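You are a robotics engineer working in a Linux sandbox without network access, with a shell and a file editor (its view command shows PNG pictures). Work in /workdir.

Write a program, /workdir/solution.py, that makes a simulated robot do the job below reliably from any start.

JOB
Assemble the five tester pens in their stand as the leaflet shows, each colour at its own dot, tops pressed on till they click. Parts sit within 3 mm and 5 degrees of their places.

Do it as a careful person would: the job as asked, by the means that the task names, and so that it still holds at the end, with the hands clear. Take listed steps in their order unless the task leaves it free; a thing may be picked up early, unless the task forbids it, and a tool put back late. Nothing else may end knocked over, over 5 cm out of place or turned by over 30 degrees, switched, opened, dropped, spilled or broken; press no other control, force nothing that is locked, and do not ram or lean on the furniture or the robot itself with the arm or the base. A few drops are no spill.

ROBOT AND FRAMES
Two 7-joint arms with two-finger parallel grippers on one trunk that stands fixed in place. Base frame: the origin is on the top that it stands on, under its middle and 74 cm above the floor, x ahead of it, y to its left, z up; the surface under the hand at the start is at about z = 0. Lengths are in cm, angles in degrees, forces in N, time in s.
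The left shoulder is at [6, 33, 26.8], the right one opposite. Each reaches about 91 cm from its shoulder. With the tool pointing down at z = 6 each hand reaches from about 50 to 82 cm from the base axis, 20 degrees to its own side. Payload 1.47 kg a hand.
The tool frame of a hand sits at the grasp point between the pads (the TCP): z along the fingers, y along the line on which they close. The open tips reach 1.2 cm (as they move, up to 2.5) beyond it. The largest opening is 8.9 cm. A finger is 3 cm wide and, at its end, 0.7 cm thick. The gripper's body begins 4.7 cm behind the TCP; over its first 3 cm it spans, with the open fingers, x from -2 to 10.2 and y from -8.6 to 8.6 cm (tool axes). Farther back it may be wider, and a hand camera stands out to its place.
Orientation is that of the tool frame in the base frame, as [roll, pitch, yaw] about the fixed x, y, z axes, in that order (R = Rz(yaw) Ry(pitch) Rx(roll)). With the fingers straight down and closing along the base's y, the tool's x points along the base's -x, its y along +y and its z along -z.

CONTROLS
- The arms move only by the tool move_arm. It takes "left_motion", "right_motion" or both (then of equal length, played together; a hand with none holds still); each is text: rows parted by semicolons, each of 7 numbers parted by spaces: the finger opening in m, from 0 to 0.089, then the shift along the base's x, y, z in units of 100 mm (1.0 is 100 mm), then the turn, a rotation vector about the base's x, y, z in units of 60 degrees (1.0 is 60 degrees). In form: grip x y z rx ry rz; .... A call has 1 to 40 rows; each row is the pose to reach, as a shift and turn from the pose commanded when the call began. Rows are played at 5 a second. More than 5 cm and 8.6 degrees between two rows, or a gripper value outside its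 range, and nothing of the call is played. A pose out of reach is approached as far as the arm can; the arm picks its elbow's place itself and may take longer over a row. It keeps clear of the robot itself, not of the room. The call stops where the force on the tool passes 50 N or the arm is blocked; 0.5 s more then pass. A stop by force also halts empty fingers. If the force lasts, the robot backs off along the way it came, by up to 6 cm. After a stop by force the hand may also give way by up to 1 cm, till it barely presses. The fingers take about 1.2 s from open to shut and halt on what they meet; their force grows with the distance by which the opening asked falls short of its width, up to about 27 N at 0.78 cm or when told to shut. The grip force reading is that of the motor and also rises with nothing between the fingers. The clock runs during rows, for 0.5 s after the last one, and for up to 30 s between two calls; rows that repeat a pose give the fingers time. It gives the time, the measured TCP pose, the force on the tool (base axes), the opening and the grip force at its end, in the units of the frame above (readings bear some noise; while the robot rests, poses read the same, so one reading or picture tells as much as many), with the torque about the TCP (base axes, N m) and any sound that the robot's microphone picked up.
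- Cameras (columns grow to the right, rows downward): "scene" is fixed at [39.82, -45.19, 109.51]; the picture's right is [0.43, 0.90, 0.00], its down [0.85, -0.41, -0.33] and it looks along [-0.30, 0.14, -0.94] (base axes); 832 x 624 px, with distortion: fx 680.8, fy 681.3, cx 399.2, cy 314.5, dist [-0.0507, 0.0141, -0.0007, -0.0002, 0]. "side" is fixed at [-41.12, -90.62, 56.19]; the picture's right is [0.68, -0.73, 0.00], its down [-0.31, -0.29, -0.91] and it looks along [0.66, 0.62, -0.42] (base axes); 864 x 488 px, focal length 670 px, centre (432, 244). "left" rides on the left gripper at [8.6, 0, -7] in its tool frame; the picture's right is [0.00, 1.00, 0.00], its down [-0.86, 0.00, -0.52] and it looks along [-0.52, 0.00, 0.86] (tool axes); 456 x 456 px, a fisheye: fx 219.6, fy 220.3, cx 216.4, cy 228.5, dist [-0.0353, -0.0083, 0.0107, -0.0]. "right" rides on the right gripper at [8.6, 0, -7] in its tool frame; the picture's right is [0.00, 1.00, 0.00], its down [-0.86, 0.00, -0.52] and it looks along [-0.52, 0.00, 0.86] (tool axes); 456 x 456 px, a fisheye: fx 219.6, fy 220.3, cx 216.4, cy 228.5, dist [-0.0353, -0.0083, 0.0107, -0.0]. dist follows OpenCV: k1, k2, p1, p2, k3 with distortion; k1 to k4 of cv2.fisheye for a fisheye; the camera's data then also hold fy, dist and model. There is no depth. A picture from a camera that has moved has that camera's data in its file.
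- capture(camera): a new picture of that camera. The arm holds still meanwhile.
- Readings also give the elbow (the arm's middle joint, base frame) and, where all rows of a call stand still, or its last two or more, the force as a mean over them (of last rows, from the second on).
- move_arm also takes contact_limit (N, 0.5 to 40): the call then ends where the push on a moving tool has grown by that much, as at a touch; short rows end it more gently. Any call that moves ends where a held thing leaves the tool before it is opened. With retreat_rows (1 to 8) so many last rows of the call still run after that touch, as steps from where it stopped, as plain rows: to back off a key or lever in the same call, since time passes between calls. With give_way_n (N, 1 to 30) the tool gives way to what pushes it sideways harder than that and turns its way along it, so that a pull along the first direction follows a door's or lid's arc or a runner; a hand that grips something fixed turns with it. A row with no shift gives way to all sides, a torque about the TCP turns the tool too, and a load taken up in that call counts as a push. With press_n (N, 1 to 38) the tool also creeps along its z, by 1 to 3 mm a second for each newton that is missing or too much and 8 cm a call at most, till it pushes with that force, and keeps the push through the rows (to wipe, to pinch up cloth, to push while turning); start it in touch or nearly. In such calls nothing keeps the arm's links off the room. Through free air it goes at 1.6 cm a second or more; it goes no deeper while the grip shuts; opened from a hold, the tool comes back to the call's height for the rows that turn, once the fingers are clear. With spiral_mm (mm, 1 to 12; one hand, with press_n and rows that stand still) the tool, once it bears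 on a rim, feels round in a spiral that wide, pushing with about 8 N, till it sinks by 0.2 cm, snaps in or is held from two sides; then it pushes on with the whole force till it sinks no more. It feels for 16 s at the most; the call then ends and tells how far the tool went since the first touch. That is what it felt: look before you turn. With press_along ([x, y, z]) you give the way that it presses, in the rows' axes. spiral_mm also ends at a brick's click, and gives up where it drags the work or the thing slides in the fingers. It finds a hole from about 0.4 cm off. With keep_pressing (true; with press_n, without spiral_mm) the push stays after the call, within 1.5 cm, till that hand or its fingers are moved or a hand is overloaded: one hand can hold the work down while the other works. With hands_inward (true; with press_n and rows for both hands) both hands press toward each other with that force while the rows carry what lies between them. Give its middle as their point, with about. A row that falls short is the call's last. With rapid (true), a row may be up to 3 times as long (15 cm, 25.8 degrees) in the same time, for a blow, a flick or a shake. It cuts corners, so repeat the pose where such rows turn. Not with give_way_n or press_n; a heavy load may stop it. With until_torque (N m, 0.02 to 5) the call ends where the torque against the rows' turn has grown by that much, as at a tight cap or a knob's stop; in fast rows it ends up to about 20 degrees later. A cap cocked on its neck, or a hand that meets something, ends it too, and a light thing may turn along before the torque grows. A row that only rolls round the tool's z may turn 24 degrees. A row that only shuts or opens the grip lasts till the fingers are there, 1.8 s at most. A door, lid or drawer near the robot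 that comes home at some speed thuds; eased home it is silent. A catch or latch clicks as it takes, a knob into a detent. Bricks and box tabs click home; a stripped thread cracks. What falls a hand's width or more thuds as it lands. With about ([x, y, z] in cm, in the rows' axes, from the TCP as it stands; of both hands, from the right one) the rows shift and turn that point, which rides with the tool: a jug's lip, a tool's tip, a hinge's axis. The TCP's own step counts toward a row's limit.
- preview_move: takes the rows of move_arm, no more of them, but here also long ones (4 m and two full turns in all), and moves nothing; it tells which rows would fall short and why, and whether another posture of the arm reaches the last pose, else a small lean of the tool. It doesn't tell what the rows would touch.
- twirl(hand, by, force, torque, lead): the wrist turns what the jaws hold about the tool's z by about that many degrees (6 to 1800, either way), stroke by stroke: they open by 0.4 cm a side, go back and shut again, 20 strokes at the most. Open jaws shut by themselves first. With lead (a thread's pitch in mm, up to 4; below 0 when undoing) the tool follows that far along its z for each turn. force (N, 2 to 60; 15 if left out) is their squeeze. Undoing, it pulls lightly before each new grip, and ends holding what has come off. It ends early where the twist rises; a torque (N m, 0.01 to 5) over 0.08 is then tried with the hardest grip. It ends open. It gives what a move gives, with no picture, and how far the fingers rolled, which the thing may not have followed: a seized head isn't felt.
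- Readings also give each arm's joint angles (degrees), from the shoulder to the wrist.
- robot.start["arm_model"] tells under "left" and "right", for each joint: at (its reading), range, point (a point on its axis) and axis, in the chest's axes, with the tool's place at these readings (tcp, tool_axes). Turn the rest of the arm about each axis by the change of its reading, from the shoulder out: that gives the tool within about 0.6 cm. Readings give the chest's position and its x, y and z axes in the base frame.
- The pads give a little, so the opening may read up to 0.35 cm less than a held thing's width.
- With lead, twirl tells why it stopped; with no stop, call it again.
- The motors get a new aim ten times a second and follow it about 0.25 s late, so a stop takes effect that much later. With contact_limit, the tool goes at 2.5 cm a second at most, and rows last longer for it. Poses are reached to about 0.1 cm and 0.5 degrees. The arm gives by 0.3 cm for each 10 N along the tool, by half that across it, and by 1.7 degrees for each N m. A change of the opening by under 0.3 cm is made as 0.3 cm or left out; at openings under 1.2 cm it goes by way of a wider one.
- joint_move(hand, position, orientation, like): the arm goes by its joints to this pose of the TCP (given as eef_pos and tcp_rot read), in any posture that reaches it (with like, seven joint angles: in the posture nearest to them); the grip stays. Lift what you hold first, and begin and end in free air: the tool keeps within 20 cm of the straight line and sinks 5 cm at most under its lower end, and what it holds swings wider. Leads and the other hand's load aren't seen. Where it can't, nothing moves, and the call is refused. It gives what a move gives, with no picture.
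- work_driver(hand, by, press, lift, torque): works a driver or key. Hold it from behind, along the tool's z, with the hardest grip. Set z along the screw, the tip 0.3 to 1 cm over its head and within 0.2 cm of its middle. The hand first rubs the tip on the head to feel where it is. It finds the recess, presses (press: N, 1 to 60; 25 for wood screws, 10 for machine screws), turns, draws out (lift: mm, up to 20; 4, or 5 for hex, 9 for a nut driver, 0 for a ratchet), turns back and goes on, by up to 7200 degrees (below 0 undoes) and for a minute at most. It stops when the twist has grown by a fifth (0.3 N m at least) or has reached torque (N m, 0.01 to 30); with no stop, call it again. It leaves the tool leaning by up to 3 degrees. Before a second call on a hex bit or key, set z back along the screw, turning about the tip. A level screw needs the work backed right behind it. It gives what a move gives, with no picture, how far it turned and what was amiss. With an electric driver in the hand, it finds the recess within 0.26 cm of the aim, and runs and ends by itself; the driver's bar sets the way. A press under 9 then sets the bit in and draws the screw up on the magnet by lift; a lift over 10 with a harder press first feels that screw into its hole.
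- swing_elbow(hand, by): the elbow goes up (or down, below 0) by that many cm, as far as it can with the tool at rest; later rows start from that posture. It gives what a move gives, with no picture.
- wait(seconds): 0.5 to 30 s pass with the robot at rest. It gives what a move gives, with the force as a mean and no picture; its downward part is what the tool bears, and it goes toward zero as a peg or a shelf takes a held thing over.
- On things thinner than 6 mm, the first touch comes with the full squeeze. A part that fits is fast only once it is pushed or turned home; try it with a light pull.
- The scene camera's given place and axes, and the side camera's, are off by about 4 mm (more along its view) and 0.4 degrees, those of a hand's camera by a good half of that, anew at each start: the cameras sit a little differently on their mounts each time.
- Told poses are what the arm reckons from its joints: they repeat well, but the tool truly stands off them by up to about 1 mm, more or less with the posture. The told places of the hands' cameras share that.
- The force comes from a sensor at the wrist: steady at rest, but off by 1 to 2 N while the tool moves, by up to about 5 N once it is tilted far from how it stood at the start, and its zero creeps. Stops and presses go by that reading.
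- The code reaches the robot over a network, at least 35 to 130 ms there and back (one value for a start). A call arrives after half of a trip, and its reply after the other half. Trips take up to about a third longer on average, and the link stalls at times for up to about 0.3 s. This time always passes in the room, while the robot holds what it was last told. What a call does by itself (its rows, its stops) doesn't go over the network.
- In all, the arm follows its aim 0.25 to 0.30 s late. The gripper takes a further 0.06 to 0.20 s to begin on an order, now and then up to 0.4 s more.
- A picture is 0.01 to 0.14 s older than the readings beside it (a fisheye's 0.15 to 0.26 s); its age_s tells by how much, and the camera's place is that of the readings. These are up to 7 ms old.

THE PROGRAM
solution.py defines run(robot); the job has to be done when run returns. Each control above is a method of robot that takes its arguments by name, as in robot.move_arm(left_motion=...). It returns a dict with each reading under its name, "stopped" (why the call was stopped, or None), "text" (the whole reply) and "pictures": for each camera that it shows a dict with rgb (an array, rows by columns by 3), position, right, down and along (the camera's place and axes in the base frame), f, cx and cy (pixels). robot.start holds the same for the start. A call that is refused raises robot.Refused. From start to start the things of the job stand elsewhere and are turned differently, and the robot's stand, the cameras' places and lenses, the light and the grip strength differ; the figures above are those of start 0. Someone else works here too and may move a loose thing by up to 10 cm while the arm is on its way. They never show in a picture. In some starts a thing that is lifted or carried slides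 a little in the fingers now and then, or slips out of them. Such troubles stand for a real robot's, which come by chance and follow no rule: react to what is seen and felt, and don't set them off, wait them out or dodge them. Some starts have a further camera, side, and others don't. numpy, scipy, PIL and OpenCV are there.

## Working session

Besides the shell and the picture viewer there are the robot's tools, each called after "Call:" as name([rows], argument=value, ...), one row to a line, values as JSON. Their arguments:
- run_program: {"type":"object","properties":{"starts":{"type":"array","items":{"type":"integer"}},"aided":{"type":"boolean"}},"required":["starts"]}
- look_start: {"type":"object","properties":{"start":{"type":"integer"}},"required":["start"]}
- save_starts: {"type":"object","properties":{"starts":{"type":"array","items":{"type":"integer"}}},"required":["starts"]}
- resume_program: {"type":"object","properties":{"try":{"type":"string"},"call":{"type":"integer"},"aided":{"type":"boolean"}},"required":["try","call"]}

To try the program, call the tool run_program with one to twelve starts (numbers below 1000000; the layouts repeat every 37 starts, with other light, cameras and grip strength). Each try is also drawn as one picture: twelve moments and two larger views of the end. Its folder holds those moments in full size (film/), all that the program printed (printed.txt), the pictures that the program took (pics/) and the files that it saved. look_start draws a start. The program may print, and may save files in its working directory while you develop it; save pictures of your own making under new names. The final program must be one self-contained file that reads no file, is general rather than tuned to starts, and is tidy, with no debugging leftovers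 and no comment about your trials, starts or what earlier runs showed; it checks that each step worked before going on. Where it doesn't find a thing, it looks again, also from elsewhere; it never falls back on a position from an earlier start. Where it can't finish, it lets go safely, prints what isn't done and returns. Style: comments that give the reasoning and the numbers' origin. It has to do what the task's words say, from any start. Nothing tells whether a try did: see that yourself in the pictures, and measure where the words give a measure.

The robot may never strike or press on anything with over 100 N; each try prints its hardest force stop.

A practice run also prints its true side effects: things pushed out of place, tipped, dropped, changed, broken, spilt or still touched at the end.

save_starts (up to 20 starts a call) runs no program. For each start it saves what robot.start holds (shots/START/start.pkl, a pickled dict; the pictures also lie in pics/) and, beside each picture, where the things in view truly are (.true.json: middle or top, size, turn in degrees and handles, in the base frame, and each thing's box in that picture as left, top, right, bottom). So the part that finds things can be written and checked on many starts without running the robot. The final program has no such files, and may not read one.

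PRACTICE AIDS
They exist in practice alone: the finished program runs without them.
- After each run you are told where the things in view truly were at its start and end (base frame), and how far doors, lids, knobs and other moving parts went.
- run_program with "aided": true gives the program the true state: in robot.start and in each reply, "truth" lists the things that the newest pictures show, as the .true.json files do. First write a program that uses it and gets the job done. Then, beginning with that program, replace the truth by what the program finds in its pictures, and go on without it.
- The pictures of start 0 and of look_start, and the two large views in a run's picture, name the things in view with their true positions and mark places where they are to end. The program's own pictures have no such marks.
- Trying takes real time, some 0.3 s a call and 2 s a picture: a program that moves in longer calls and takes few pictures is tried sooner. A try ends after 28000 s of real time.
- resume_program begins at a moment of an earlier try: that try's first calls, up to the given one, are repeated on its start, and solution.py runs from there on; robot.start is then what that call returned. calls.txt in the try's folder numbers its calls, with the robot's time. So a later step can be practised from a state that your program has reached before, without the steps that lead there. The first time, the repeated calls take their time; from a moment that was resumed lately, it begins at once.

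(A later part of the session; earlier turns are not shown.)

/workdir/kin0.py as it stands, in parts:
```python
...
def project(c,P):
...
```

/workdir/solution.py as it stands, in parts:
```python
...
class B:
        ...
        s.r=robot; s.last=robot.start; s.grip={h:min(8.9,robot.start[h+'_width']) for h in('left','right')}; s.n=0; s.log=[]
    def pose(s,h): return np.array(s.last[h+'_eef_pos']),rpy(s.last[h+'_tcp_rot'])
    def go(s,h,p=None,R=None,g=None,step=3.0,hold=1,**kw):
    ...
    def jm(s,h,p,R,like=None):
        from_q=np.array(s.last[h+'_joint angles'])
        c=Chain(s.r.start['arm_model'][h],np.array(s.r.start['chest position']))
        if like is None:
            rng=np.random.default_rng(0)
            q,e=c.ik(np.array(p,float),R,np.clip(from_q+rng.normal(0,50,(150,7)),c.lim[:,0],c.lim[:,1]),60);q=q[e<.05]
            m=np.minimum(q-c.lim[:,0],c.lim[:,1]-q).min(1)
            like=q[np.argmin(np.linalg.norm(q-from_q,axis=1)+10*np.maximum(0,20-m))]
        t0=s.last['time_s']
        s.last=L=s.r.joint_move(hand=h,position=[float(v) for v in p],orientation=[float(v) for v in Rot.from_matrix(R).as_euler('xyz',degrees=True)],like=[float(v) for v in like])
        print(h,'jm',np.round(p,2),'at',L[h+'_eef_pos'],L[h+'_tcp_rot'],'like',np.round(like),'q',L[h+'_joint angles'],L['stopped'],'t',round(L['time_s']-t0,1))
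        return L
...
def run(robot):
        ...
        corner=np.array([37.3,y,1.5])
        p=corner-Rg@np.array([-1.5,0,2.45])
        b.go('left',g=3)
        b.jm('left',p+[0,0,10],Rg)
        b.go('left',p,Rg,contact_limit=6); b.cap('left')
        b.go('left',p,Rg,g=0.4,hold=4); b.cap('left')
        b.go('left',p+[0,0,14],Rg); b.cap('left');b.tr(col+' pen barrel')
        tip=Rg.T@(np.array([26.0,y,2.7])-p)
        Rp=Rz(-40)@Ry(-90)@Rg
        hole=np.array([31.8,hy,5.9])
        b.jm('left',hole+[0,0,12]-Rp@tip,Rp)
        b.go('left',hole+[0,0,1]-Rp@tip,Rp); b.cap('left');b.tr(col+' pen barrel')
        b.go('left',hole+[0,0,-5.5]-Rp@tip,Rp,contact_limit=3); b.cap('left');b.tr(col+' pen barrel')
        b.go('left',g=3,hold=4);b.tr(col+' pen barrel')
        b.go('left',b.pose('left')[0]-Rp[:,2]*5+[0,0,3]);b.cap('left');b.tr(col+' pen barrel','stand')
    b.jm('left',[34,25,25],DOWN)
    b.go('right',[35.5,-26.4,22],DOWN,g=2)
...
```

View /workdir/v/a.png

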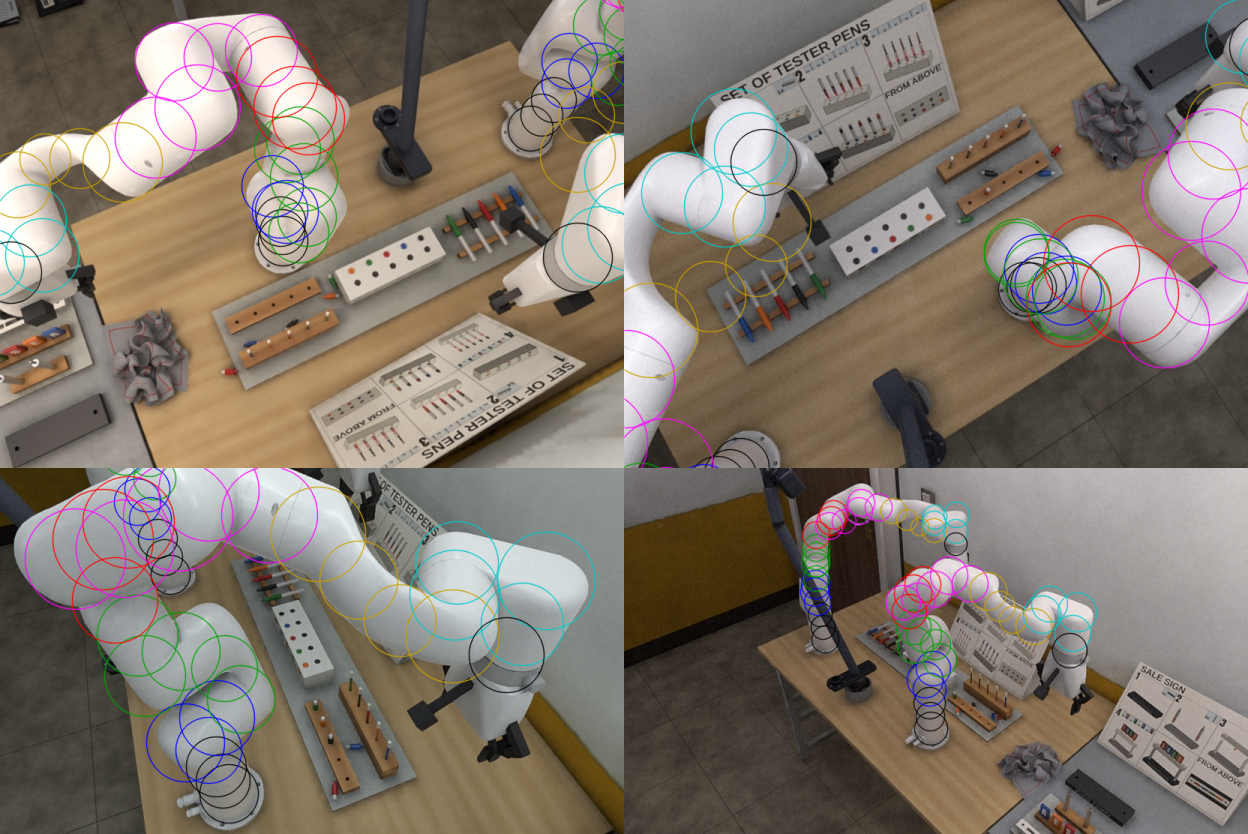

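View /workdir/v/b.png

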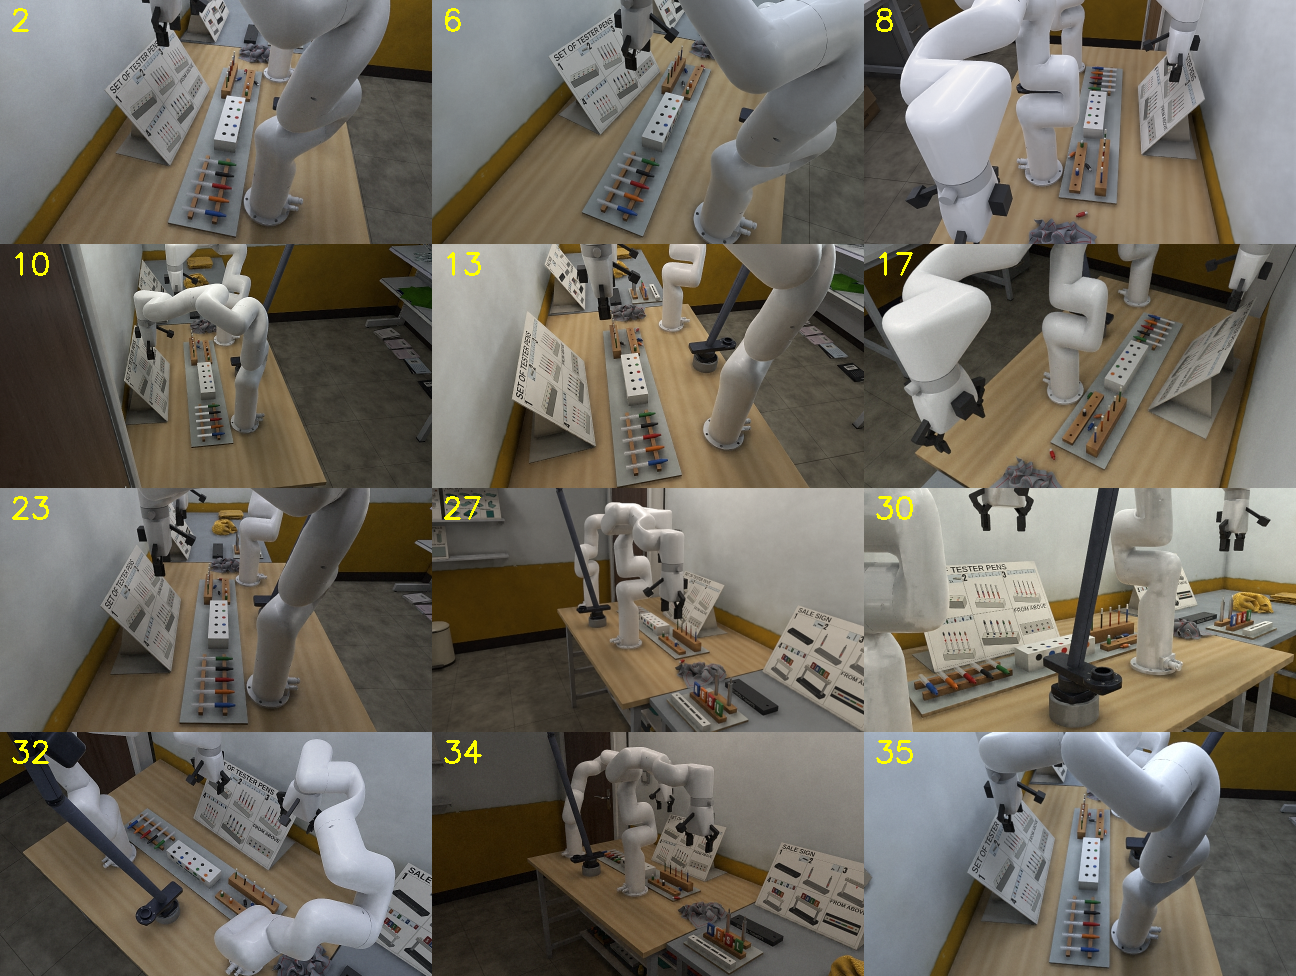

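```bash
cd /workdir; cat > src/10_geometry.py <<'E'
# ---------------------------------------------------------------- geometry

UP = np.array([0.0, 0.0, 1.0])


def unit(v):
    v = np.asarray(v, float)
    return v / np.maximum(np.linalg.norm(v, axis=-1, keepdims=True), 1e-12)


def turn(axis, degrees):
    return Rotation.from_rotvec(unit(axis) * np.radians(degrees)).as_matrix()


def heading(degrees):
    return np.array([np.cos(np.radians(degrees)), np.sin(np.radians(degrees)), 0.0])


def tool_axes(z, x):
    """The tool's orientation with the fingers along z and the camera's side toward x."""
    z = unit(z)
    x = unit(np.asarray(x, float) - z * np.dot(x, z))
    return np.column_stack([x, np.cross(z, x), z])


def angle_between(Ra, Rb):
    return np.degrees(Rotation.from_matrix(Ra @ Rb.T).magnitude())


class Box:
    def __init__(self, centre, axes, size):
        self.centre, self.axes, self.half = np.asarray(centre, float), axes, np.asarray(size, float) / 2

    def distance(self, points):
        d = np.abs((points - self.centre) @ self.axes) - self.half
        outside = np.maximum(d, 0)
        return np.sqrt(np.einsum('...i,...i', outside, outside)) + np.minimum(d.max(-1), 0)


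class Rod:
    """A cylinder with flat ends from a to b."""

    def __init__(self, a, b, radius):
        a, b = np.asarray(a, float), np.asarray(b, float)
        self.centre, self.axis, self.radius = (a + b) / 2, unit(b - a), radius
        self.half = np.linalg.norm(b - a) / 2

    def distance(self, points):
        d = points - self.centre
        s = d @ self.axis
        across = np.sqrt(np.maximum(np.einsum('...i,...i', d, d) - s * s, 0)) - self.radius
        along = np.abs(s) - self.half
        return np.hypot(np.maximum(across, 0), np.maximum(along, 0)) + np.minimum(np.maximum(across, along), 0)


def clearance(solids, points, radii):
    """The least gap between the solids and each set of balls (sets x balls x 3)."""
    gap = np.full(points.shape[:-1], 99.0)
    for solid in solids:
        gap = np.minimum(gap, solid.distance(points))
    return (gap - radii).min(-1)
E
cat > src/20_body.py <<'E'
# ---------------------------------------------------------------- the robot's body

# Balls that cover the right arm, fitted to its outline in the cameras; the left arm is its mirror image.
# Each row: link, place from the shoulder with all joints at zero, radius.
ARM_BALLS = np.array([
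    (0, 0, 0, -24, 5.5), (0, 0, 0, -18, 4.8), (0, 0, 0, -12, 5.0),
    (1, 0, 0, -6, 5.2), (1, 0, -2.5, 0, 5.5), (1, 0, 3, 0, 5.5),
    (2, 0, 7.5, 0, 5.2), (2, 0, 7.5, 6, 4.8), (2, 0, 3.5, 12, 5.2), (2, 0, -2, 12, 5.2), (2, 0, 0, 17, 5.0),
    (3, 0, 0, 22, 5.0), (3, 5.25, 2.5, 29.3, 5.0), (3, 5.25, -2.5, 29.3, 5.0),
    (4, 5.25, -7, 29.3, 4.6), (4, 2, -7.5, 34, 4.2), (4, -2.5, -7, 38, 4.5), (4, -2.5, 0, 38, 4.8),
    (4, -2.5, 0, 44, 4.6),
    (5, -2.5, 0, 49, 4.6), (5, -2.5, -4, 54, 3.6), (5, -2.5, -7, 58.5, 3.2), (5, -2.5, -6.5, 63.55, 4.2),
    (6, -2.5, -1, 63.55, 4.4), (6, -2.5, 4, 63.55, 4.4), (6, -10.1, 0, 61, 4.5), (6, -10.1, 0, 67, 4.3),
    (7, -10.1, 0, 72, 4.2)])
# The gripper's housing, its connector box, and the camera on its bracket (tool frame: x, y, z, radius).
PALM_BALLS = np.array([
    (0, 0, -6.7, 2.3), (0, 3.2, -6.7, 2.3), (0, -3.2, -6.7, 2.3), (0, 2.3, -10, 3.4), (0, -2.3, -10, 3.4),
    (0, 0, -13.5, 4.3), (-4.2, 1, -10, 2.3), (-4.2, -1, -10, 2.3), (6, 0, -11.3, 1.3), (9.3, 0, -8.2, 2.6)])
# One finger: x, distance outward from its pad, z from its tip, radius. The last 1.2 cm are 0.7 cm thick,
# the rest 1.35 cm. Bare points let the corners come within a millimetre of the work.
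FINGER_POINTS = np.array(
    [(x, out, z, 0) for x in np.linspace(-1.5, 1.5, 7) for out in (0, 0.7) for z in (0, -0.6, -1.2)]
    + [(x, out, z, 0) for x in np.linspace(-1.5, 1.5, 5) for out in (0, 1.35) for z in (-1.2, -2.1, -3.0, -3.9)])
KNUCKLE_BALLS = np.array([(0.7, 0.9, -5.0, 1.1), (-0.7, 0.9, -5.0, 1.1), (0, 2.6, -5.6, 1.2), (0, 3.9, -6.8, 1.4)])
FINGER_BALLS = np.array([(x, 0.55, z, 0.95) for x in (-0.8, 0.8) for z in (-0.7, -2.1, -3.5)])
# The camera mast between the arms, with the bracket at its foot and the head on top.
MAST = [Box([1, 0, 6.5], np.eye(3), [19, 11, 13]), Rod([0, 0, 10], [-20, 0, 75], 2.5),
        Box([-14, 0, 78], np.eye(3), [16, 24, 14])]
CAMERA_PLACE = np.array([8.6, 0.0, -7.0])


def finger_reach(opening):
    """How far the tips stand beyond the TCP: they swing on 5.5 cm links, from 2.5 cm to 1.2 cm when open."""
    return np.sqrt(5.5 ** 2 - (opening / 2 - 0.9) ** 2) - 3.0


def both_fingers(shape, opening):
    one = shape + [0, opening / 2, finger_reach(opening), 0]
    return np.vstack([one, one * [1, -1, 1, 1]])


def hand_balls(opening):
    return np.vstack([PALM_BALLS, both_fingers(np.vstack([KNUCKLE_BALLS, FINGER_BALLS]), opening)])


def placed(points, positions, orientations):
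    """Points of the tool frame in the base frame, for each of several tool poses."""
    return points[:, :3] @ np.swapaxes(orientations, -1, -2) + positions[..., None, :]


class Arm:
    """Kinematics of one arm, for many postures at once (rows of seven joint angles)."""

    def __init__(self, model, chest):
        R, t, points, axes = np.eye(3), np.zeros(3), [], []
        for axis, point, at in zip(model['axis'], model['point'], model['at']):
            points.append(R @ point + t)
            axes.append(R @ unit(axis))
            back = turn(axis, -at)
            R, t = R @ back, t + R @ (point - back @ point)
        self.points, self.axes = np.array(points) + chest, np.array(axes)
        self.tcp = R @ model['tcp'] + t + chest
        self.tool = Rotation.from_matrix(R @ np.transpose(model['tool_axes'])).as_matrix()
        self.low, self.high = np.transpose(model['range'])
        self.cross = np.array([np.cross(np.eye(3), axis) for axis in self.axes])
        self.mirror = np.sign(self.axes[0, 2])
        self.link = ARM_BALLS[:, 0].astype(int)
        self.balls = self.points[0] + ARM_BALLS[:, 1:4] * [1, self.mirror, 1]

    def frames(self, q):
        q = np.radians(np.atleast_2d(q))[..., None, None]
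        steps = np.eye(3) + np.sin(q) * self.cross + (1 - np.cos(q)) * (self.cross @ self.cross)
        R, t = np.empty((len(q), 8, 3, 3)), np.zeros((len(q), 8, 3))
        R[:, 0] = np.eye(3)
        for i, point in enumerate(self.points):
            R[:, i + 1] = R[:, i] @ steps[:, i]
            t[:, i + 1] = t[:, i] + R[:, i] @ point - R[:, i + 1] @ point
        return R, t

    def pose(self, q):
        R, t = self.frames(q)
        return R[:, 7] @ self.tcp + t[:, 7], R[:, 7] @ self.tool

    def jacobian(self, q):
        """Also the pose. A radian of turn is weighed as 20 cm, the length of the hand."""
        R, t = self.frames(q)
        position = R[:, 7] @ self.tcp + t[:, 7]
        axes = np.einsum('nkij,kj->nki', R[:, :7], self.axes)
        points = np.einsum('nkij,kj->nki', R[:, :7], self.points) + t[:, :7]
        J = np.concatenate([np.cross(axes, position[:, None] - points), 20 * axes], 2)
        return J, position, R[:, 7] @ self.tool

    def solve(self, positions, orientations, q, steps=30):
        """Damped least squares from the postures q. Gives the postures and which of them reach their pose."""
        q = np.array(np.atleast_2d(q), float)
        for _ in range(steps):
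            J, position, R = self.jacobian(q)
            twist = Rotation.from_matrix(orientations @ np.swapaxes(R, 1, 2)).as_rotvec()
            error = np.hstack([positions - position, 20 * twist])
            if np.abs(error).max() < 0.01:
                break
            step = np.degrees(J @ np.linalg.solve(np.swapaxes(J, 1, 2) @ J + np.eye(6), error[..., None]))[..., 0]
            step *= np.minimum(1, 25 / np.maximum(np.abs(step).max(1), 1e-9))[:, None]
            q = np.clip(q + step, self.low, self.high)
        return q, np.linalg.norm(error, axis=1) < 0.06

    def slack(self, q):
        """Degrees left to the nearest joint limit."""
        return np.minimum(q - self.low, self.high - q).min(-1)

    def agility(self, q):
        """The least speed of the tool per joint speed (cm a radian); it goes to zero at a singular posture."""
        J = self.jacobian(q)[0]
        return np.sqrt(np.maximum(np.linalg.eigvalsh(np.swapaxes(J, 1, 2) @ J)[:, 0], 0))

    def body(self, q, on_tool):
        """Centres and radii of the arm's balls, followed by those that ride on the tool."""
        R, t = self.frames(q)
        arm = np.einsum('nkij,kj->nki', R[:, self.link], self.balls) + t[:, self.link]
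        tool = placed(on_tool, R[:, 7] @ self.tcp + t[:, 7], R[:, 7] @ self.tool)
        return np.concatenate([arm, tool], 1), np.concatenate([ARM_BALLS[:, 4], on_tool[:, 3]])

    def own_gap(self, centres, radii):
        """The least gap between links of this arm that can fold against each other."""
        link = np.concatenate([self.link, np.full(len(radii) - len(self.link), 8)])
        i, j = np.nonzero((link[:, None] <= 2) & (link >= 5) | (link[:, None] <= 4) & (link == 8))
        return (np.linalg.norm(centres[:, i] - centres[:, j], axis=-1) - radii[i] - radii[j]).min(-1)
E
cat > src/00_head.py <<'E'
import itertools

import cv2
import numpy as np
from scipy import ndimage
from scipy.optimize import least_squares
from scipy.spatial.transform import Rotation
E
cat > t5.py <<'E'
import pickle,time
for f in ('00_head','10_geometry','20_body'): exec(open(f'src/{f}.py').read())
from kin0 import project
np.set_printoptions(precision=1,suppress=True,linewidth=150)
s=pickle.load(open('shots/1/start.pkl','rb'))
A={h:Arm(s['arm_model'][h],np.array(s['chest position'])) for h in('left','right')}
DOWN=tool_axes([0,0,-1],[-1,0,0])
Rg=turn([0,1,0],40)@DOWN
p=np.array([37.73,17.4,4.34]);tip=Rg.T@(np.array([26.0,17.4,2.7])-p)
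a=A['left'];rng=np.random.default_rng(0)
for yaw in (-90,-60,-40,0,40,60,90,120):
  for zz in (1,12):
    Rp=turn(UP,yaw)@turn([0,1,0],-90)@Rg;P=np.array([31.8,4,5.9+zz])-Rp@tip
    t=time.time();q,ok=a.solve(P,Rp,rng.uniform(a.low,a.high,(300,7)),50);q=q[ok]
    if len(q)==0: print(yaw,zz,'none');continue
    c,r=a.body(q,hand_balls(1.2));g=a.own_gap(c,r);m=clearance(MAST,c[:,3:],r[3:])
    i=np.argmax(np.minimum(np.minimum(g,m)*3,a.slack(q)));print(yaw,zz,len(q),q[i],g[i].round(1),m[i].round(1),a.slack(q)[i].round(),a.agility(q)[i].round(1),round(time.time()-t,2))
o=[]
for i in (12,27,32,34):
    s=pickle.load(open(f'shots/{i}/start.pkl','rb'));c=s['pictures']['side'];im=c['rgb'][:,:,::-1].copy()
    g=np.stack(np.meshgrid(np.arange(-30,15,1.),np.arange(-15,15,1.),np.arange(0,90,1.)),-1).reshape(-1,3)
    g=g[np.abs(clearance(MAST,g[:,None],0))<.3]
    for u in project(c,g)[::5]: cv2.circle(im,(int(u[0]),int(u[1])),1,(0,255,255),-1)
    o.append(cv2.resize(im[:,:600],None,fx=.6,fy=.6,interpolation=cv2.INTER_AREA))
cv2.imwrite('v/a.png',np.hstack(o))
E
python3 t5.py
```

```text
-90 1 133 [117.8 -61.7 -70.8 140.7 136.9 -30.7 -18.9] 13.1 17.7 38.0 7.3 0.1
-90 12 142 [  70.   -13.8  -52.7  131.3 -131.2  -51.9 -102.9] 15.6 23.0 43.0 5.3 0.09
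-60 1 152 [ 65.7 -30.4 -11.5 159.7 130.8  -0.7  42.1] 8.7 15.6 21.0 2.8 0.09
-60 12 166 [ 92.3 -43.2 -27.8 144.1 135.8 -29.9  32.4] 13.2 20.5 37.0 5.4 0.09
-40 1 143 [  36.6  -28.9    5.8  158.2 -141.7   -0.8  -35.1] 8.5 10.9 23.0 3.2 0.09
-40 12 144 [ 63.5 -31.9   5.8 144.6 136.5 -28.7  61.3] 13.4 14.5 36.0 4.4 0.09
0 1 124 [-70.3  27.  144.9 155.7 -77.4  65.8 -55.6] 9.0 5.7 25.0 10.0 0.08
0 12 154 [140.  -54.2 -44.3 145.7 -79.8 103.8 -65.5] 12.3 13.2 35.0 10.2 0.09
40 1 133 [-32.7  -7.6 106.1 130.3 -39.6  74.7 -47.5] 14.5 8.7 51.0 4.2 0.09
40 12 134 [-18.1  26.  107.7 118.3 -57.9 111.1 -40.9] 16.5 15.6 63.0 6.3 0.09
60 1 115 [ 60.   13.1  12.6 115.1 -36.8  91.7 -34.4] 19.0 12.5 66.0 10.1 0.09
60 12 123 [ 47.    7.   27.4 105.6 -37.3 105.6 -42.5] 17.7 17.7 72.0 9.1 0.09
90 1 105 [ 79.5  26.3 -19.7  96.7 -15.6 102.2 -28.9] 18.0 17.4 76.0 9.3 0.09
90 12 91 [ 94.8  25.  -39.6  85.8 -14.  115.5 -39.4] 15.4 16.0 63.0 8.2 0.09
120 1 98 [ 67.1  33.6 -19.1  84.6  -0.1 112.5 -13.8] 15.6 19.9 66.0 8.4 0.09
120 12 91 [ 84.5  37.9 -49.1  70.5   6.8 129.4 -27.9] 11.8 16.0 49.0 6.9 0.09
```

View /workdir/v/a.png

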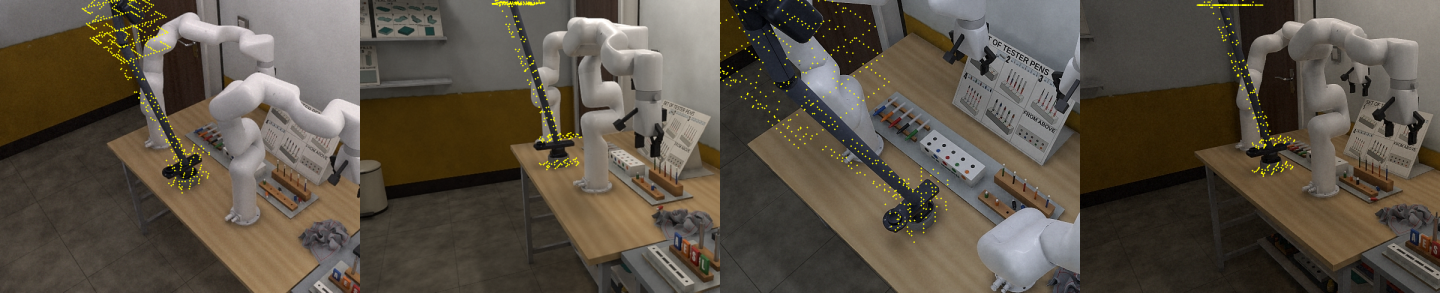

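```bash
cd /workdir; sed -i 's/Rp=Rz(-40)@Ry(-90)@Rg/Rp=Rz(45)@Ry(-90)@Rg/; s/b.jm(.left.,\[34,25,25\],DOWN)/b.jm("left",[34,35,25],DOWN)/' solution.py
```

```text
(no output)
```

Call:
run_program(starts=[1], aided=true)

```text
start 1: the program crashed; ended at 39 s after 32 calls; force stops 0; side effects: pen barrel blue is still touched; picture: runs/009_start1/film.png
truly, at the start (base frame, cm): black pen barrel middle [31.9, 17.4, 2.7], turned -90.0 degrees; bare black refill middle [35.5, -26.4, 6.6], turned -90.0 degrees; blue pen barrel middle [31.9, 30.0, 2.7], turned -90.0 degrees; bare blue refill middle [35.5, -38.8, 6.6], turned -90.0 degrees; red pen barrel middle [31.9, 21.6, 2.7], turned -90.0 degrees; bare red refill middle [35.5, -30.4, 6.6], turned -90.0 degrees; green pen barrel middle [31.9, 13.2, 2.7], turned -90.0 degrees; bare green refill middle [35.5, -22.2, 6.6], turned -90.0 degrees; orange pen barrel middle [31.9, 25.8, 2.7], turned -90.0 degrees; bare orange refill middle [35.5, -34.7, 6.6], turned -90.0 degrees; black pen top middle [27.6, -30.5, 3.5], turned -90.0 degrees; blue pen top middle [31.9, -32.9, 1.5], turned 69.0 degrees; red pen top middle [24.6, -39.7, 1.5], turned -24.0 degrees; green pen top middle [27.6, -22.1, 3.5], turned -90.0 degrees; orange pen top middle [27.6, -26.3, 3.5], turned -90.0 degrees; tester pen leaflet middle [57.9, 4.9, 13.3], turned -85.0 degrees
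truly, at the end (base frame, cm): black pen barrel middle [31.5, 3.9, 7.4], turned -67.0 degrees; bare black refill middle [35.5, -26.4, 6.6], turned -90.0 degrees; blue pen barrel middle [31.9, 30.0, 16.6], turned -90.0 degrees; bare blue refill middle [35.5, -38.8, 6.6], turned -90.0 degrees; red pen barrel middle [31.9, 21.6, 2.7], turned -90.0 degrees; bare red refill middle [35.5, -30.4, 6.6], turned -90.0 degrees; green pen barrel middle [31.9, 13.2, 2.7], turned -90.0 degrees; bare green refill middle [35.5, -22.2, 6.6], turned -90.0 degrees; orange pen barrel middle [31.9, 25.8, 2.7], turned -90.0 degrees; bare orange refill middle [35.5, -34.7, 6.6], turned -90.0 degrees; black pen top middle [27.6, -30.5, 3.5], turned -90.0 degrees; blue pen top middle [31.9, -32.9, 1.5], turned 69.0 degrees; red pen top middle [24.6, -39.7, 1.5], turned -24.0 degrees; green pen top middle [27.6, -22.1, 3.5], turned -90.0 degrees; orange pen top middle [27.6, -26.3, 3.5], turned -90.0 degrees; practice cloth middle [26.0, -58.8, 1.5], its own corners [[17.3, -52.1, 2.0], [15.2, -65.6, 0.2], [33.8, -64.4, 1.2], [35.8, -54.1, 0.1]], 31% lying open
50.0, -135.2] F [-0.4, -0.3, -0.1] w 1.17 stopped in row 2 (left hand): the force on the tool changed by as much as was asked; the commanded pose now lies on the row's line, as far along as the tool got ["stopped in row 2 (left hand): the force on the tool changed by as much as was asked; the commanded pose now lies on the row's line, as far along as the tool got"]
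   T black pen barrel [31.8, 4.0, 10.2] -58.0 1 [4.3, 16.1]
left -> [30.68  2.81 15.96] at [30.68, 2.8, 15.96] [179.9, 50.0, -135.2] F [0.1, 0.1, 0.1] w 2.99 None []
   T black pen barrel [31.5, 3.9, 7.4] -67.0 0 [1.5, 13.3]
left -> [27.97  0.09 22.17] at [27.89, 0.09, 22.2] [179.9, 50.0, -135.2] F [0.1, -0.1, 0.1] w 2.99 None []
   T black pen barrel [31.5, 3.9, 7.4] -67.0 0 [1.5, 13.3]
   T pen tester stand [30.8, -4.5, 3.4] -90.0 0 [0.9, 5.9]
left -> [27.89  0.09 22.2 ] at [27.9, 0.1, 22.18] [179.9, 50.0, -135.2] F [0.0, 0.0, -0.1] w 2.99 None []
left jm [37.73 30.   14.34] at [37.7, 30.05, 14.32] [-179.9, -40.1, 179.8] like [ -63.   32.   74.  119.  -18.   93. -154.] q [-62.8, 32.4, 73.9, 118.7, -18.3, 93.3, -154.5] None t 2.5
left -> [37.73 30.    4.34] at [37.73, 29.95, 4.28] [179.9, -40.0, 179.9] F [-0.4, 0.3, 0.6] w 2.99 None []
left -> [37.73 30.    4.34] at [37.76, 29.97, 4.42] [179.9, -40.0, -179.6] F [-0.5, 0.1, 0.3] w 1.17 None []
left -> [37.73 30.   18.34] at [37.73, 29.98, 18.35] [179.9, -40.1, 179.9] F [-0.5, 0.2, 0.5] w 1.17 None []
   T blue pen barrel [31.9, 30.0, 16.6] -90.0 90 [15.9, 17.4]
Traceback (most recent call last):
  File "solution.py", line 115, in run
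    b.jm('left',hole+[0,0,12]-Rp@tip,Rp)
    ~~~~^^^^^^^^^^^^^^^^^^^^^^^^^^^^^^^^
  File "solution.py", line 91, in jm
    s.last=L=s.r.joint_move(hand=h,position=[float(v) for v in p],orientation=[float(v) for v in Rot.from_matrix(R).as_euler('xyz',degrees=True)],like=[float(v) for v in like])
             ~~~~~~~~~~~~~~^^^^^^^^^^^^^^^^^^^^^^^^^^^^^^^^^^^^^^^^^^^^^^^^^^^^^^^^^^^^^^^^^^^^^^^^^^^^^^^^^^^^^^^^^^^^^^^^^^^^^^^^^^^^^^^^^^^^^^^^^^^^^^^^^^^^^^^^^^^^^^^^^^^^^
Refused: it found no way there; nothing moved
```

```bash
cd /workdir; d=$(ls -d runs/* | tail -1); sed -n '9,200p' $d/printed.txt | cut -c1-250 | head -62
```

```text
left -> [37.73 17.4  18.34] at [37.72, 17.43, 18.29] [-180.0, -39.8, 179.9] F [-0.7, 0.0, 0.6] w 1.17 None []
   T black pen barrel [31.9, 17.5, 16.6] -90.0 90 [15.9, 17.4]
left jm [30.64  2.84 29.63] at [30.63, 2.89, 29.6] [-179.8, 50.0, -134.7] like [-22. -53.  76. 121.   1.  77. -90.] q [-21.8, -51.2, 76.2, 120.7, -0.8, 77.2, -88.5] None t 3.2
left -> [30.64  2.84 18.63] at [30.64, 2.8, 18.61] [180.0, 50.1, -135.2] F [0.5, -0.3, 0.3] w 1.17 None []
   T black pen barrel [31.8, 4.0, 12.9] -57.0 0 [7.0, 18.8]
left -> [30.64  2.84 12.13] at [30.68, 2.81, 15.96] [179.9, 50.0, -135.2] F [-0.4, -0.3, -0.1] w 1.17 stopped in row 2 (left hand): the force on the tool changed by as much as was asked; the commanded pose now lies on the row's line, as far along as 
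   T black pen barrel [31.8, 4.0, 10.2] -58.0 1 [4.3, 16.1]
left -> [30.68  2.81 15.96] at [30.68, 2.8, 15.96] [179.9, 50.0, -135.2] F [0.1, 0.1, 0.1] w 2.99 None []
   T black pen barrel [31.5, 3.9, 7.4] -67.0 0 [1.5, 13.3]
left -> [27.97  0.09 22.17] at [27.89, 0.09, 22.2] [179.9, 50.0, -135.2] F [0.1, -0.1, 0.1] w 2.99 None []
   T black pen barrel [31.5, 3.9, 7.4] -67.0 0 [1.5, 13.3]
   T pen tester stand [30.8, -4.5, 3.4] -90.0 0 [0.9, 5.9]
left -> [27.89  0.09 22.2 ] at [27.9, 0.1, 22.18] [179.9, 50.0, -135.2] F [0.0, 0.0, -0.1] w 2.99 None []
left jm [37.73 30.   14.34] at [37.7, 30.05, 14.32] [-179.9, -40.1, 179.8] like [ -63.   32.   74.  119.  -18.   93. -154.] q [-62.8, 32.4, 73.9, 118.7, -18.3, 93.3, -154.5] None t 2.5
left -> [37.73 30.    4.34] at [37.73, 29.95, 4.28] [179.9, -40.0, 179.9] F [-0.4, 0.3, 0.6] w 2.99 None []
left -> [37.73 30.    4.34] at [37.76, 29.97, 4.42] [179.9, -40.0, -179.6] F [-0.5, 0.1, 0.3] w 1.17 None []
left -> [37.73 30.   18.34] at [37.73, 29.98, 18.35] [179.9, -40.1, 179.9] F [-0.5, 0.2, 0.5] w 1.17 None []
   T blue pen barrel [31.9, 30.0, 16.6] -90.0 90 [15.9, 17.4]
Traceback (most recent call last):
  File "solution.py", line 115, in run
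    b.jm('left',hole+[0,0,12]-Rp@tip,Rp)
    ~~~~^^^^^^^^^^^^^^^^^^^^^^^^^^^^^^^^
  File "solution.py", line 91, in jm
    s.last=L=s.r.joint_move(hand=h,position=[float(v) for v in p],orientation=[float(v) for v in Rot.from_matrix(R).as_euler('xyz',degrees=True)],like=[float(v) for v in like])
             ~~~~~~~~~~~~~~^^^^^^^^^^^^^^^^^^^^^^^^^^^^^^^^^^^^^^^^^^^^^^^^^^^^^^^^^^^^^^^^^^^^^^^^^^^^^^^^^^^^^^^^^^^^^^^^^^^^^^^^^^^^^^^^^^^^^^^^^^^^^^^^^^^^^^^^^^^^^^^^^^^^^
Refused: it found no way there; nothing moved
```

```bash
cd /workdir; cat > src/00_head.py <<'E'
import itertools

import cv2
import numpy as np
from scipy import ndimage
from scipy.optimize import least_squares
from scipy.sparse.csgraph import dijkstra
from scipy.spatial.transform import Rotation
E
cat > src/30_motion.py <<'E'
# ---------------------------------------------------------------- moving

class Trouble(Exception):
    """A step did not work out; the caller may look again and retry."""


class Balls:
    def __init__(self, centres, radii):
        self.centres, self.radii = centres, radii

    def distance(self, points):
        squared = (np.einsum('...i,...i', points, points)[..., None] - 2 * points @ self.centres.T
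                   + np.einsum('ki,ki->k', self.centres, self.centres))
        return (np.sqrt(np.maximum(squared, 0)) - self.radii).min(-1)


class Hand:
    """One arm with its gripper and camera. `readings` is shared by both hands."""

    # Resting posture: folded to its own side, with the shoulder's bulge turned to the back, which leaves
    # the other hand room right in front of this arm's foot.
    REST = np.array([95.0, 15.0, 165.0, 115.0, 0.0, 80.0, 0.0])

    def __init__(self, robot, side, readings):
        self.robot, self.side, self.readings = robot, side, readings
        self.arm = Arm(robot.start['arm_model'][side], np.array(robot.start['chest position']))
        self.opening = min(readings[side + '_width'], 8.9)
        self.load = np.zeros((0, 4))
        self.other = None
        self.random = np.random.default_rng(0)

    position = property(lambda self: np.array(self.readings[self.side + '_eef_pos']))
    R = property(lambda self: Rotation.from_euler('xyz', self.readings[self.side + '_tcp_rot'], True).as_matrix())
    q = property(lambda self: np.array(self.readings[self.side + '_joint angles']))
    width = property(lambda self: self.readings[self.side + '_width'])
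    force = property(lambda self: np.array(self.readings[self.side + '_force']))

    def shape(self):
        """Balls that cover the gripper and what it carries."""
        return np.vstack([hand_balls(max(self.opening, self.width)), self.load])

    def as_solid(self, q):
        centres, radii = self.arm.body(q, hand_balls(self.opening))
        return Balls(centres[0], radii)

    def gaps(self, q, on_tool, solids, other_q=None):
        """The least gap to the things around, the mast, the other arm and itself, for each posture."""
        centres, radii = self.arm.body(q, on_tool)
        other = self.other.as_solid(self.other.q if other_q is None else other_q)
        free = np.count_nonzero(self.arm.link <= 1)
        around = clearance(solids + MAST + [other], centres[:, free:], radii[free:])
        return np.minimum(around, self.arm.own_gap(centres, radii))

    def move(self, position=None, R=None, opening=None, step=2.5, rest=1, **options):
        """Goes straight to a pose in rows of `step` cm (6 degrees at most) and stands for `rest` rows."""
        shift = np.zeros(3) if position is None else position - self.position
        twist = np.zeros(3) if R is None else Rotation.from_matrix(R @ self.R.T).as_rotvec(degrees=True)
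        if opening is not None:
            self.opening = opening
        count = int(np.clip(np.ceil(max(np.linalg.norm(shift) / step, np.linalg.norm(twist) / 6)), 1, 40 - rest))
        shares = np.minimum(np.arange(1, count + rest + 1) / count, 1)
        rows = '; '.join(' '.join('%.5f' % v for v in [self.opening / 100, *(shift * s / 10), *(twist * s / 60)])
                         for s in shares)
        reply = self.robot.move_arm(**{self.side + '_motion': rows}, **options)
        self.readings.update(reply)
        return reply

    def reach(self, position, R, **options):
        """A straight move that has to arrive."""
        reply = self.move(position, R, **options)
        if reply['stopped'] or np.linalg.norm(self.position - position) > 0.5 or angle_between(self.R, R) > 2.5:
            raise Trouble('the %s hand was stopped short' % self.side)

    def settle(self, position, R):
        """A move ends up to 0.1 cm and 0.5 degrees off; small further moves take most of that out."""
        for _ in range(3):
            if np.linalg.norm(self.position - position) < 0.04 and angle_between(self.R, R) < 0.25:
                break
            self.move(position, R)

    def set_opening(self, opening):
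        if abs(opening - self.opening) > 0.05:
            self.move(opening=opening, rest=3)

    def route(self, goal, solids):
        """Postures from here to the goal whose straight joint moves keep clear: a lazily checked road map."""
        start, shape = self.q, self.shape()
        need = min(2.0, self.gaps(np.array([start, goal]), shape, solids).min() - 0.3)
        weight = np.array([1.5, 1.5, 1, 1.2, 0.6, 0.6, 0.4])

        def fit(q):
            tcp = self.arm.pose(q)[0]
            return (self.gaps(q, shape, solids) > need) & (self.arm.slack(q) > -0.5) & (tcp[:, 0] > -15)

        def passable(a, b):
            count = int(np.abs((b - a) * weight).sum() / 3) + 2
            return fit(a + np.linspace(0, 1, count + 2)[1:-1, None] * (b - a)).all()

        if passable(start, goal):
            return [goal]
        for spread, count in ((12, 60), (35, 150), (70, 300)):
            share = np.clip(self.random.uniform(-0.3, 1.3, (3 * count, 1)), 0, 1)
            noise = self.random.normal(0, spread, (3 * count, 7)) * self.random.uniform(0.2, 1, (3 * count, 1))
            nodes = np.clip(start + share * (goal - start) + noise, self.arm.low + 5, self.arm.high - 5)
            nodes = np.vstack([start, goal, nodes[self.gaps(nodes, shape, solids) > need + 1][:count]])
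            # Each stop costs as much as 25 degrees, so few long legs are preferred.
            cost = np.linalg.norm((nodes[:, None] - nodes) * weight, axis=-1)
            cost = cost * (1 + cost / 400) + 25
            cost[0, 1] = cost[1, 0] = np.inf
            passed = set()
            for _ in range(3 * count):
                before = dijkstra(cost, indices=0, return_predecessors=True)[1]
                if before[1] < 0:
                    break
                path = [1]
                while path[-1] != 0:
                    path.append(before[path[-1]])
                for a, b in zip(path, path[1:]):
                    if (a, b) not in passed and not passable(nodes[a], nodes[b]):
                        cost[a, b] = cost[b, a] = np.inf
                        break
                    passed.add((a, b))
                else:
                    return list(nodes[path[-2::-1]])
        raise Trouble('no free way for the %s arm' % self.side)

    def travel(self, goal, solids):
        """Moves by the joints along a planned route, in legs so short that the arm takes them straight."""
        for node in self.route(goal, solids):
            start = self.q
            count = int(np.ceil(np.abs((node - start) * [1, 1, 1, 1, 0.8, 0.8, 0.5]).max() / 45))
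            for share in np.arange(1, count + 1) / max(count, 1):
                self.joint_step(start + share * (node - start))

    def joint_step(self, q, halvings=2):
        position, R = (v[0] for v in self.arm.pose(q))
        try:
            reply = self.robot.joint_move(hand=self.side, position=position.tolist(), like=q.tolist(),
                                          orientation=Rotation.from_matrix(R).as_euler('xyz', True).tolist())
        except self.robot.Refused:
            if not halvings:
                raise Trouble('the %s arm refused a joint move' % self.side)
            self.joint_step((self.q + q) / 2, halvings - 1)
            self.joint_step(q, halvings - 1)
            return
        self.readings.update(reply)
        if reply['stopped'] or np.abs(self.q - q).max() > 20:
            raise Trouble('the %s arm did not arrive' % self.side)

    def postures(self, stations, R, on_tool, solids, other_q=None, seeds=10):
        """Postures for several tool poses, each to be taken through its stations (poses x stations x 3).

        Gives for each pose and seed the posture at the first station and a cost (inf where it won't do).
        Room to the joint limits matters: near one the controller throws the elbow about to get further.
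        """
        arm, count = self.arm, len(R)
        stations, R = np.repeat(stations, seeds, 0), np.repeat(R, seeds, 0)
        wrist = stations[:, -1] - 25 * R[:, :, 2] - arm.points[0]
        bearing = arm.mirror * np.degrees(np.arctan2(wrist[:, 1], wrist[:, 0]))
        q = self.random.normal([0, -10, 0, 125, 0, 60, 0], [30, 20, 0, 15, 60, 35, 110], (len(R), 7))
        q[:, 2] = -q[:, 0]
        q[:, 0] += bearing
        q[::seeds] = self.q
        q, cost = np.clip(q, arm.low + 10, arm.high - 10), np.zeros(len(R))
        live = np.arange(len(R))
        for k in range(stations.shape[1] - 1, -1, -1):
            last = k == stations.shape[1] - 1
            found, reached = arm.solve(stations[live, k], R[live], q[live], 30 if last else 8)
            good = reached & (arm.slack(found) > 4) & (last | (np.abs(found - q[live]).max(1) < 35))
            live, found = live[good], found[good]
            if not len(live):
                break
            gap, agility = self.gaps(found, on_tool, solids, other_q), arm.agility(found)
            strain = (np.maximum(0, 1 - arm.slack(found) / 25) ** 2 * 3 + np.maximum(0, 1 - gap / 5) ** 2 * 3
                      + np.maximum(0, 1 - agility / 8) ** 2 * 3 + np.maximum(0, np.abs(found[:, 1]) - 60) / 60)
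            q[live], cost[live] = found, np.maximum(cost[live], strain)
            live = live[(gap > 0.8) & (agility > 2)]
        result = np.full(len(R), np.inf)
        result[live] = cost[live]
        return q.reshape(count, seeds, 7), result.reshape(count, seeds)
E
cat > dbg.py <<'E'
import pickle,time
np.set_printoptions(precision=2,suppress=True,linewidth=170)
class Spy:
    def __init__(s,r,verbose=True): s.r=r; s.start=r.start; s.Refused=r.Refused; s.log=[]; s.v=verbose; s.n=0
    def __getattr__(s,name):
        def f(**k):
            t=time.time(); s.n+=1
            try: L=getattr(s.r,name)(**k)
            except s.r.Refused as e:
                print('  #%d'%s.n,name,'REFUSED',e,np.array(k.get('like',[])));raise
            if name=='capture': s.log.append(L)
            if s.v and name in('move_arm','joint_move','wait'):
                h=k.get('hand') or ('left' if 'left_motion' in k else 'right')
                ex=[l for l in L['text'].split('\n') if not l.startswith(('left','right','chest','time'))]
                o={a:b for a,b in k.items() if a not in('left_motion','right_motion','hand','position','orientation','like')}
                print('  #%d'%s.n,name[:4],h[0],L[h+'_eef_pos'],L[h+'_tcp_rot'],'F',L[h+'_force'],'w',L[h+'_width'],'q',np.round(L[h+'_joint angles']).astype(int).tolist(),('dq %.0f'%np.abs(np.array(k['like'])-L[h+'_joint angles']).max()) if 'like' in k else '',o or '',[e[:150] for e in ex] or '')
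            return L
        return f
    def tr(s,*names):
        t=s.r.capture(camera='scene').get('truth',[]); s.n+=1
        for x in t:
            if any(n in x['name'] for n in names): print('   T',x['name'],x['centre'],x['yaw'],x['tilt'],x['foot_top_z'])
    def dump(s): pickle.dump(s.log,open('log.pkl','wb'))
DOWN=tool_axes([0,0,-1],[-1,0,0])
def mk(robot):
    rd=dict(robot.start);L=Hand(robot,'left',rd);R=Hand(robot,'right',rd);L.other=R;R.other=L;return L,R
def goto(h,p,R,solids):
    q,c=h.postures(np.array(p,float)[None,None],R[None],h.shape(),solids,seeds=60);q=q[0];c=c[0]+np.linalg.norm(q-h.q,axis=1)/150
    if not np.isfinite(c.min()): raise Trouble('no posture')
    h.travel(q[np.argmin(c)],solids)
E
cat > exp.py <<'E'
def run(robot):
    r=Spy(robot);L,Rh=mk(r);A=np.array
    I=np.eye(3)
    solids=[Box([0,0,-5],I,[300,300,12]),Box([30.8,-4.5,3],I,[7,23,6]),Box([35.5,-30.5,6],I,[4,21,12]),Box([60,4.9,13],I,[19,44,27]),Box([80,0,0],I,[20,300,300])]
    Rh.travel(Hand.REST,solids)
    Rg=turn([0,1,0],40)@DOWN
    for col,y,hy in (('black',17.4,3.9),('blue',30.0,-0.3)):
        p=A([37.3,y,1.5])-Rg@A([-1.5,0,2.45])
        L.set_opening(3)
        goto(L,p+[0,0,7],Rg,solids)
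        L.move(p,Rg,contact_limit=6)
        L.set_opening(0.3)
        L.move(p+[0,0,8],Rg)
        tip=Rg.T@(A([26.0,y,2.7])-p)
        L.load=np.array([[*(tip+Rg.T@[s,0,0]),.7] for s in range(11)])
        Rp=turn(UP,45)@turn([0,1,0],-90)@Rg
        hole=A([31.5,hy,5.9])
        goto(L,hole+[0,0,4]-Rp@tip,Rp,solids)
        L.move(hole+[0,0,1]-Rp@tip,Rp);L.settle(hole+[0,0,1]-Rp@tip,Rp); r.capture(camera='left')
        L.move(hole+[0,0,-5]-Rp@tip,Rp,contact_limit=3); r.tr(col+' pen barrel')
        L.set_opening(3);L.load=np.zeros((0,4))
        L.move(L.position-Rp[:,2]*5+[0,0,3]);r.capture(camera='left');r.tr(col+' pen barrel','stand')
        solids.append(Rod(hole,hole+[0,0,7.4],.6))
    L.travel(Hand.REST,solids)
    Rh.set_opening(2)
    goto(Rh,[35.5,-26.4,20],DOWN,solids)
    Rh.move(A([35.5,-26.4,12.8]),DOWN)
    Rh.set_opening(0)
    Rh.move(A([35.5,-26.4,28]),DOWN);r.tr('black refill')
    Rh.move(A([31.5,3.9,26]),DOWN);Rh.settle(A([31.5,3.9,26]),DOWN);r.capture(camera='right');r.tr('black')
    Rh.move(A([31.5,3.9,16.1]),DOWN,contact_limit=2);r.capture(camera='right');r.tr('black')
    Rh.set_opening(2);r.tr('black')
    Rh.move(A([31.5,3.9,22]),DOWN,opening=3)
    Rh.move(A([40.1,3.9,15]),DOWN);r.capture(camera='right')
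    Rh.move(A([31.5,3.9,22]),DOWN)
    Rh.move(A([27.6,-30.5,20]),DOWN)
    Rh.move(A([27.6,-30.5,5.6]),DOWN);Rh.settle(A([27.6,-30.5,5.6]),DOWN);r.capture(camera='right')
    Rh.set_opening(0.3)
    Rh.move(A([27.6,-30.5,20]),DOWN);r.capture(camera='right');r.tr('black')
    Rh.move(A([31.5,3.9,20]),DOWN)
    Rh.move(A([31.5,3.9,17.5]),DOWN);Rh.settle(A([31.5,3.9,17.5]),DOWN);r.capture(camera='right');r.tr('black')
    r.dump()
E
cat > build.sh <<'E'
#!/bin/bash
# usage: build.sh [extra files...]
cd /workdir
python3 - "$@" <<'P'
import glob,sys
parts=[open(f).read().strip('\n') for f in sorted(glob.glob('src/*.py'))+sys.argv[1:]]
open('solution.py','w').write('\n\n\n'.join(parts)+'\n')
P
E
chmod +x build.sh; ./build.sh dbg.py exp.py
```

```text
(no output)
```

Call:
run_program(starts=[1], aided=true)

```text
start 1: the program crashed; ended at 0 s after 0 calls; force stops 0; side effects: none; picture: runs/010_start1/film.png
truly, at the start (base frame, cm): black pen barrel middle [31.9, 17.4, 2.7], turned -90.0 degrees; bare black refill middle [35.5, -26.4, 6.6], turned -90.0 degrees; blue pen barrel middle [31.9, 30.0, 2.7], turned -90.0 degrees; bare blue refill middle [35.5, -38.8, 6.6], turned -90.0 degrees; red pen barrel middle [31.9, 21.6, 2.7], turned -90.0 degrees; bare red refill middle [35.5, -30.4, 6.6], turned -90.0 degrees; green pen barrel middle [31.9, 13.2, 2.7], turned -90.0 degrees; bare green refill middle [35.5, -22.2, 6.6], turned -90.0 degrees; orange pen barrel middle [31.9, 25.8, 2.7], turned -90.0 degrees; bare orange refill middle [35.5, -34.7, 6.6], turned -90.0 degrees; black pen top middle [27.6, -30.5, 3.5], turned -90.0 degrees; blue pen top middle [31.9, -32.9, 1.5], turned 69.0 degrees; red pen top middle [24.6, -39.7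, 1.5], turned -24.0 degrees; green pen top middle [27.6, -22.1, 3.5], turned -90.0 degrees; orange pen top middle [27.6, -26.3, 3.5], turned -90.0 degrees; tester pen leaflet middle [57.9, 4.9, 13.3], turned -85.0 degrees
truly, at the end (base frame, cm): black pen barrel middle [31.9, 17.4, 2.7], turned -90.0 degrees; bare black refill middle [35.5, -26.4, 6.6], turned -90.0 degrees; blue pen barrel middle [31.9, 30.0, 2.7], turned -90.0 degrees; bare blue refill middle [35.5, -38.8, 6.6], turned -90.0 degrees; red pen barrel middle [31.9, 21.6, 2.7], turned -90.0 degrees; bare red refill middle [35.5, -30.4, 6.6], turned -90.0 degrees; green pen barrel middle [31.9, 13.2, 2.7], turned -90.0 degrees; bare green refill middle [35.5, -22.2, 6.6], turned -90.0 degrees; orange pen barrel middle [31.9, 25.8, 2.7], turned -90.0 degrees; bare orange refill middle [35.5, -34.7, 6.6], turned -90.0 degrees; black pen top middle [27.6, -30.5, 3.5], turned -90.0 degrees; blue pen top middle [31.9, -32.9, 1.5], turned 69.0 degrees; red pen top middle [24.6, -39.7, 1.5], turned -24.0 degrees; green pen top middle [27.6, -22.1, 3.5], turned -90.0 degrees; orange pen top middle [27.6, -26.3, 3.5], turned -90.0 degrees; tester pen leaflet middle [57.9, 4.9, 13.3], turned -85.0 degrees
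Traceback (most recent call last):
  File "solution.py", line 421, in run
    Rh.travel(Hand.REST,solids)
    ~~~~~~~~~^^^^^^^^^^^^^^^^^^
  File "solution.py", line 331, in travel
    for node in self.route(goal, solids):
                ~~~~~~~~~~^^^^^^^^^^^^^^
  File "solution.py", line 327, in route
    raise Trouble('no free way for the %s arm' % self.side)
<run_path>.Trouble: no free way for the right arm
```

```bash
cd /workdir; d=$(ls -d runs/* | tail -1); cut -c1-200 $d/printed.txt | head -70
```

```text
Traceback (most recent call last):
  File "solution.py", line 421, in run
    Rh.travel(Hand.REST,solids)
    ~~~~~~~~~^^^^^^^^^^^^^^^^^^
  File "solution.py", line 331, in travel
    for node in self.route(goal, solids):
                ~~~~~~~~~~^^^^^^^^^^^^^^
  File "solution.py", line 327, in route
    raise Trouble('no free way for the %s arm' % self.side)
<run_path>.Trouble: no free way for the right arm
```

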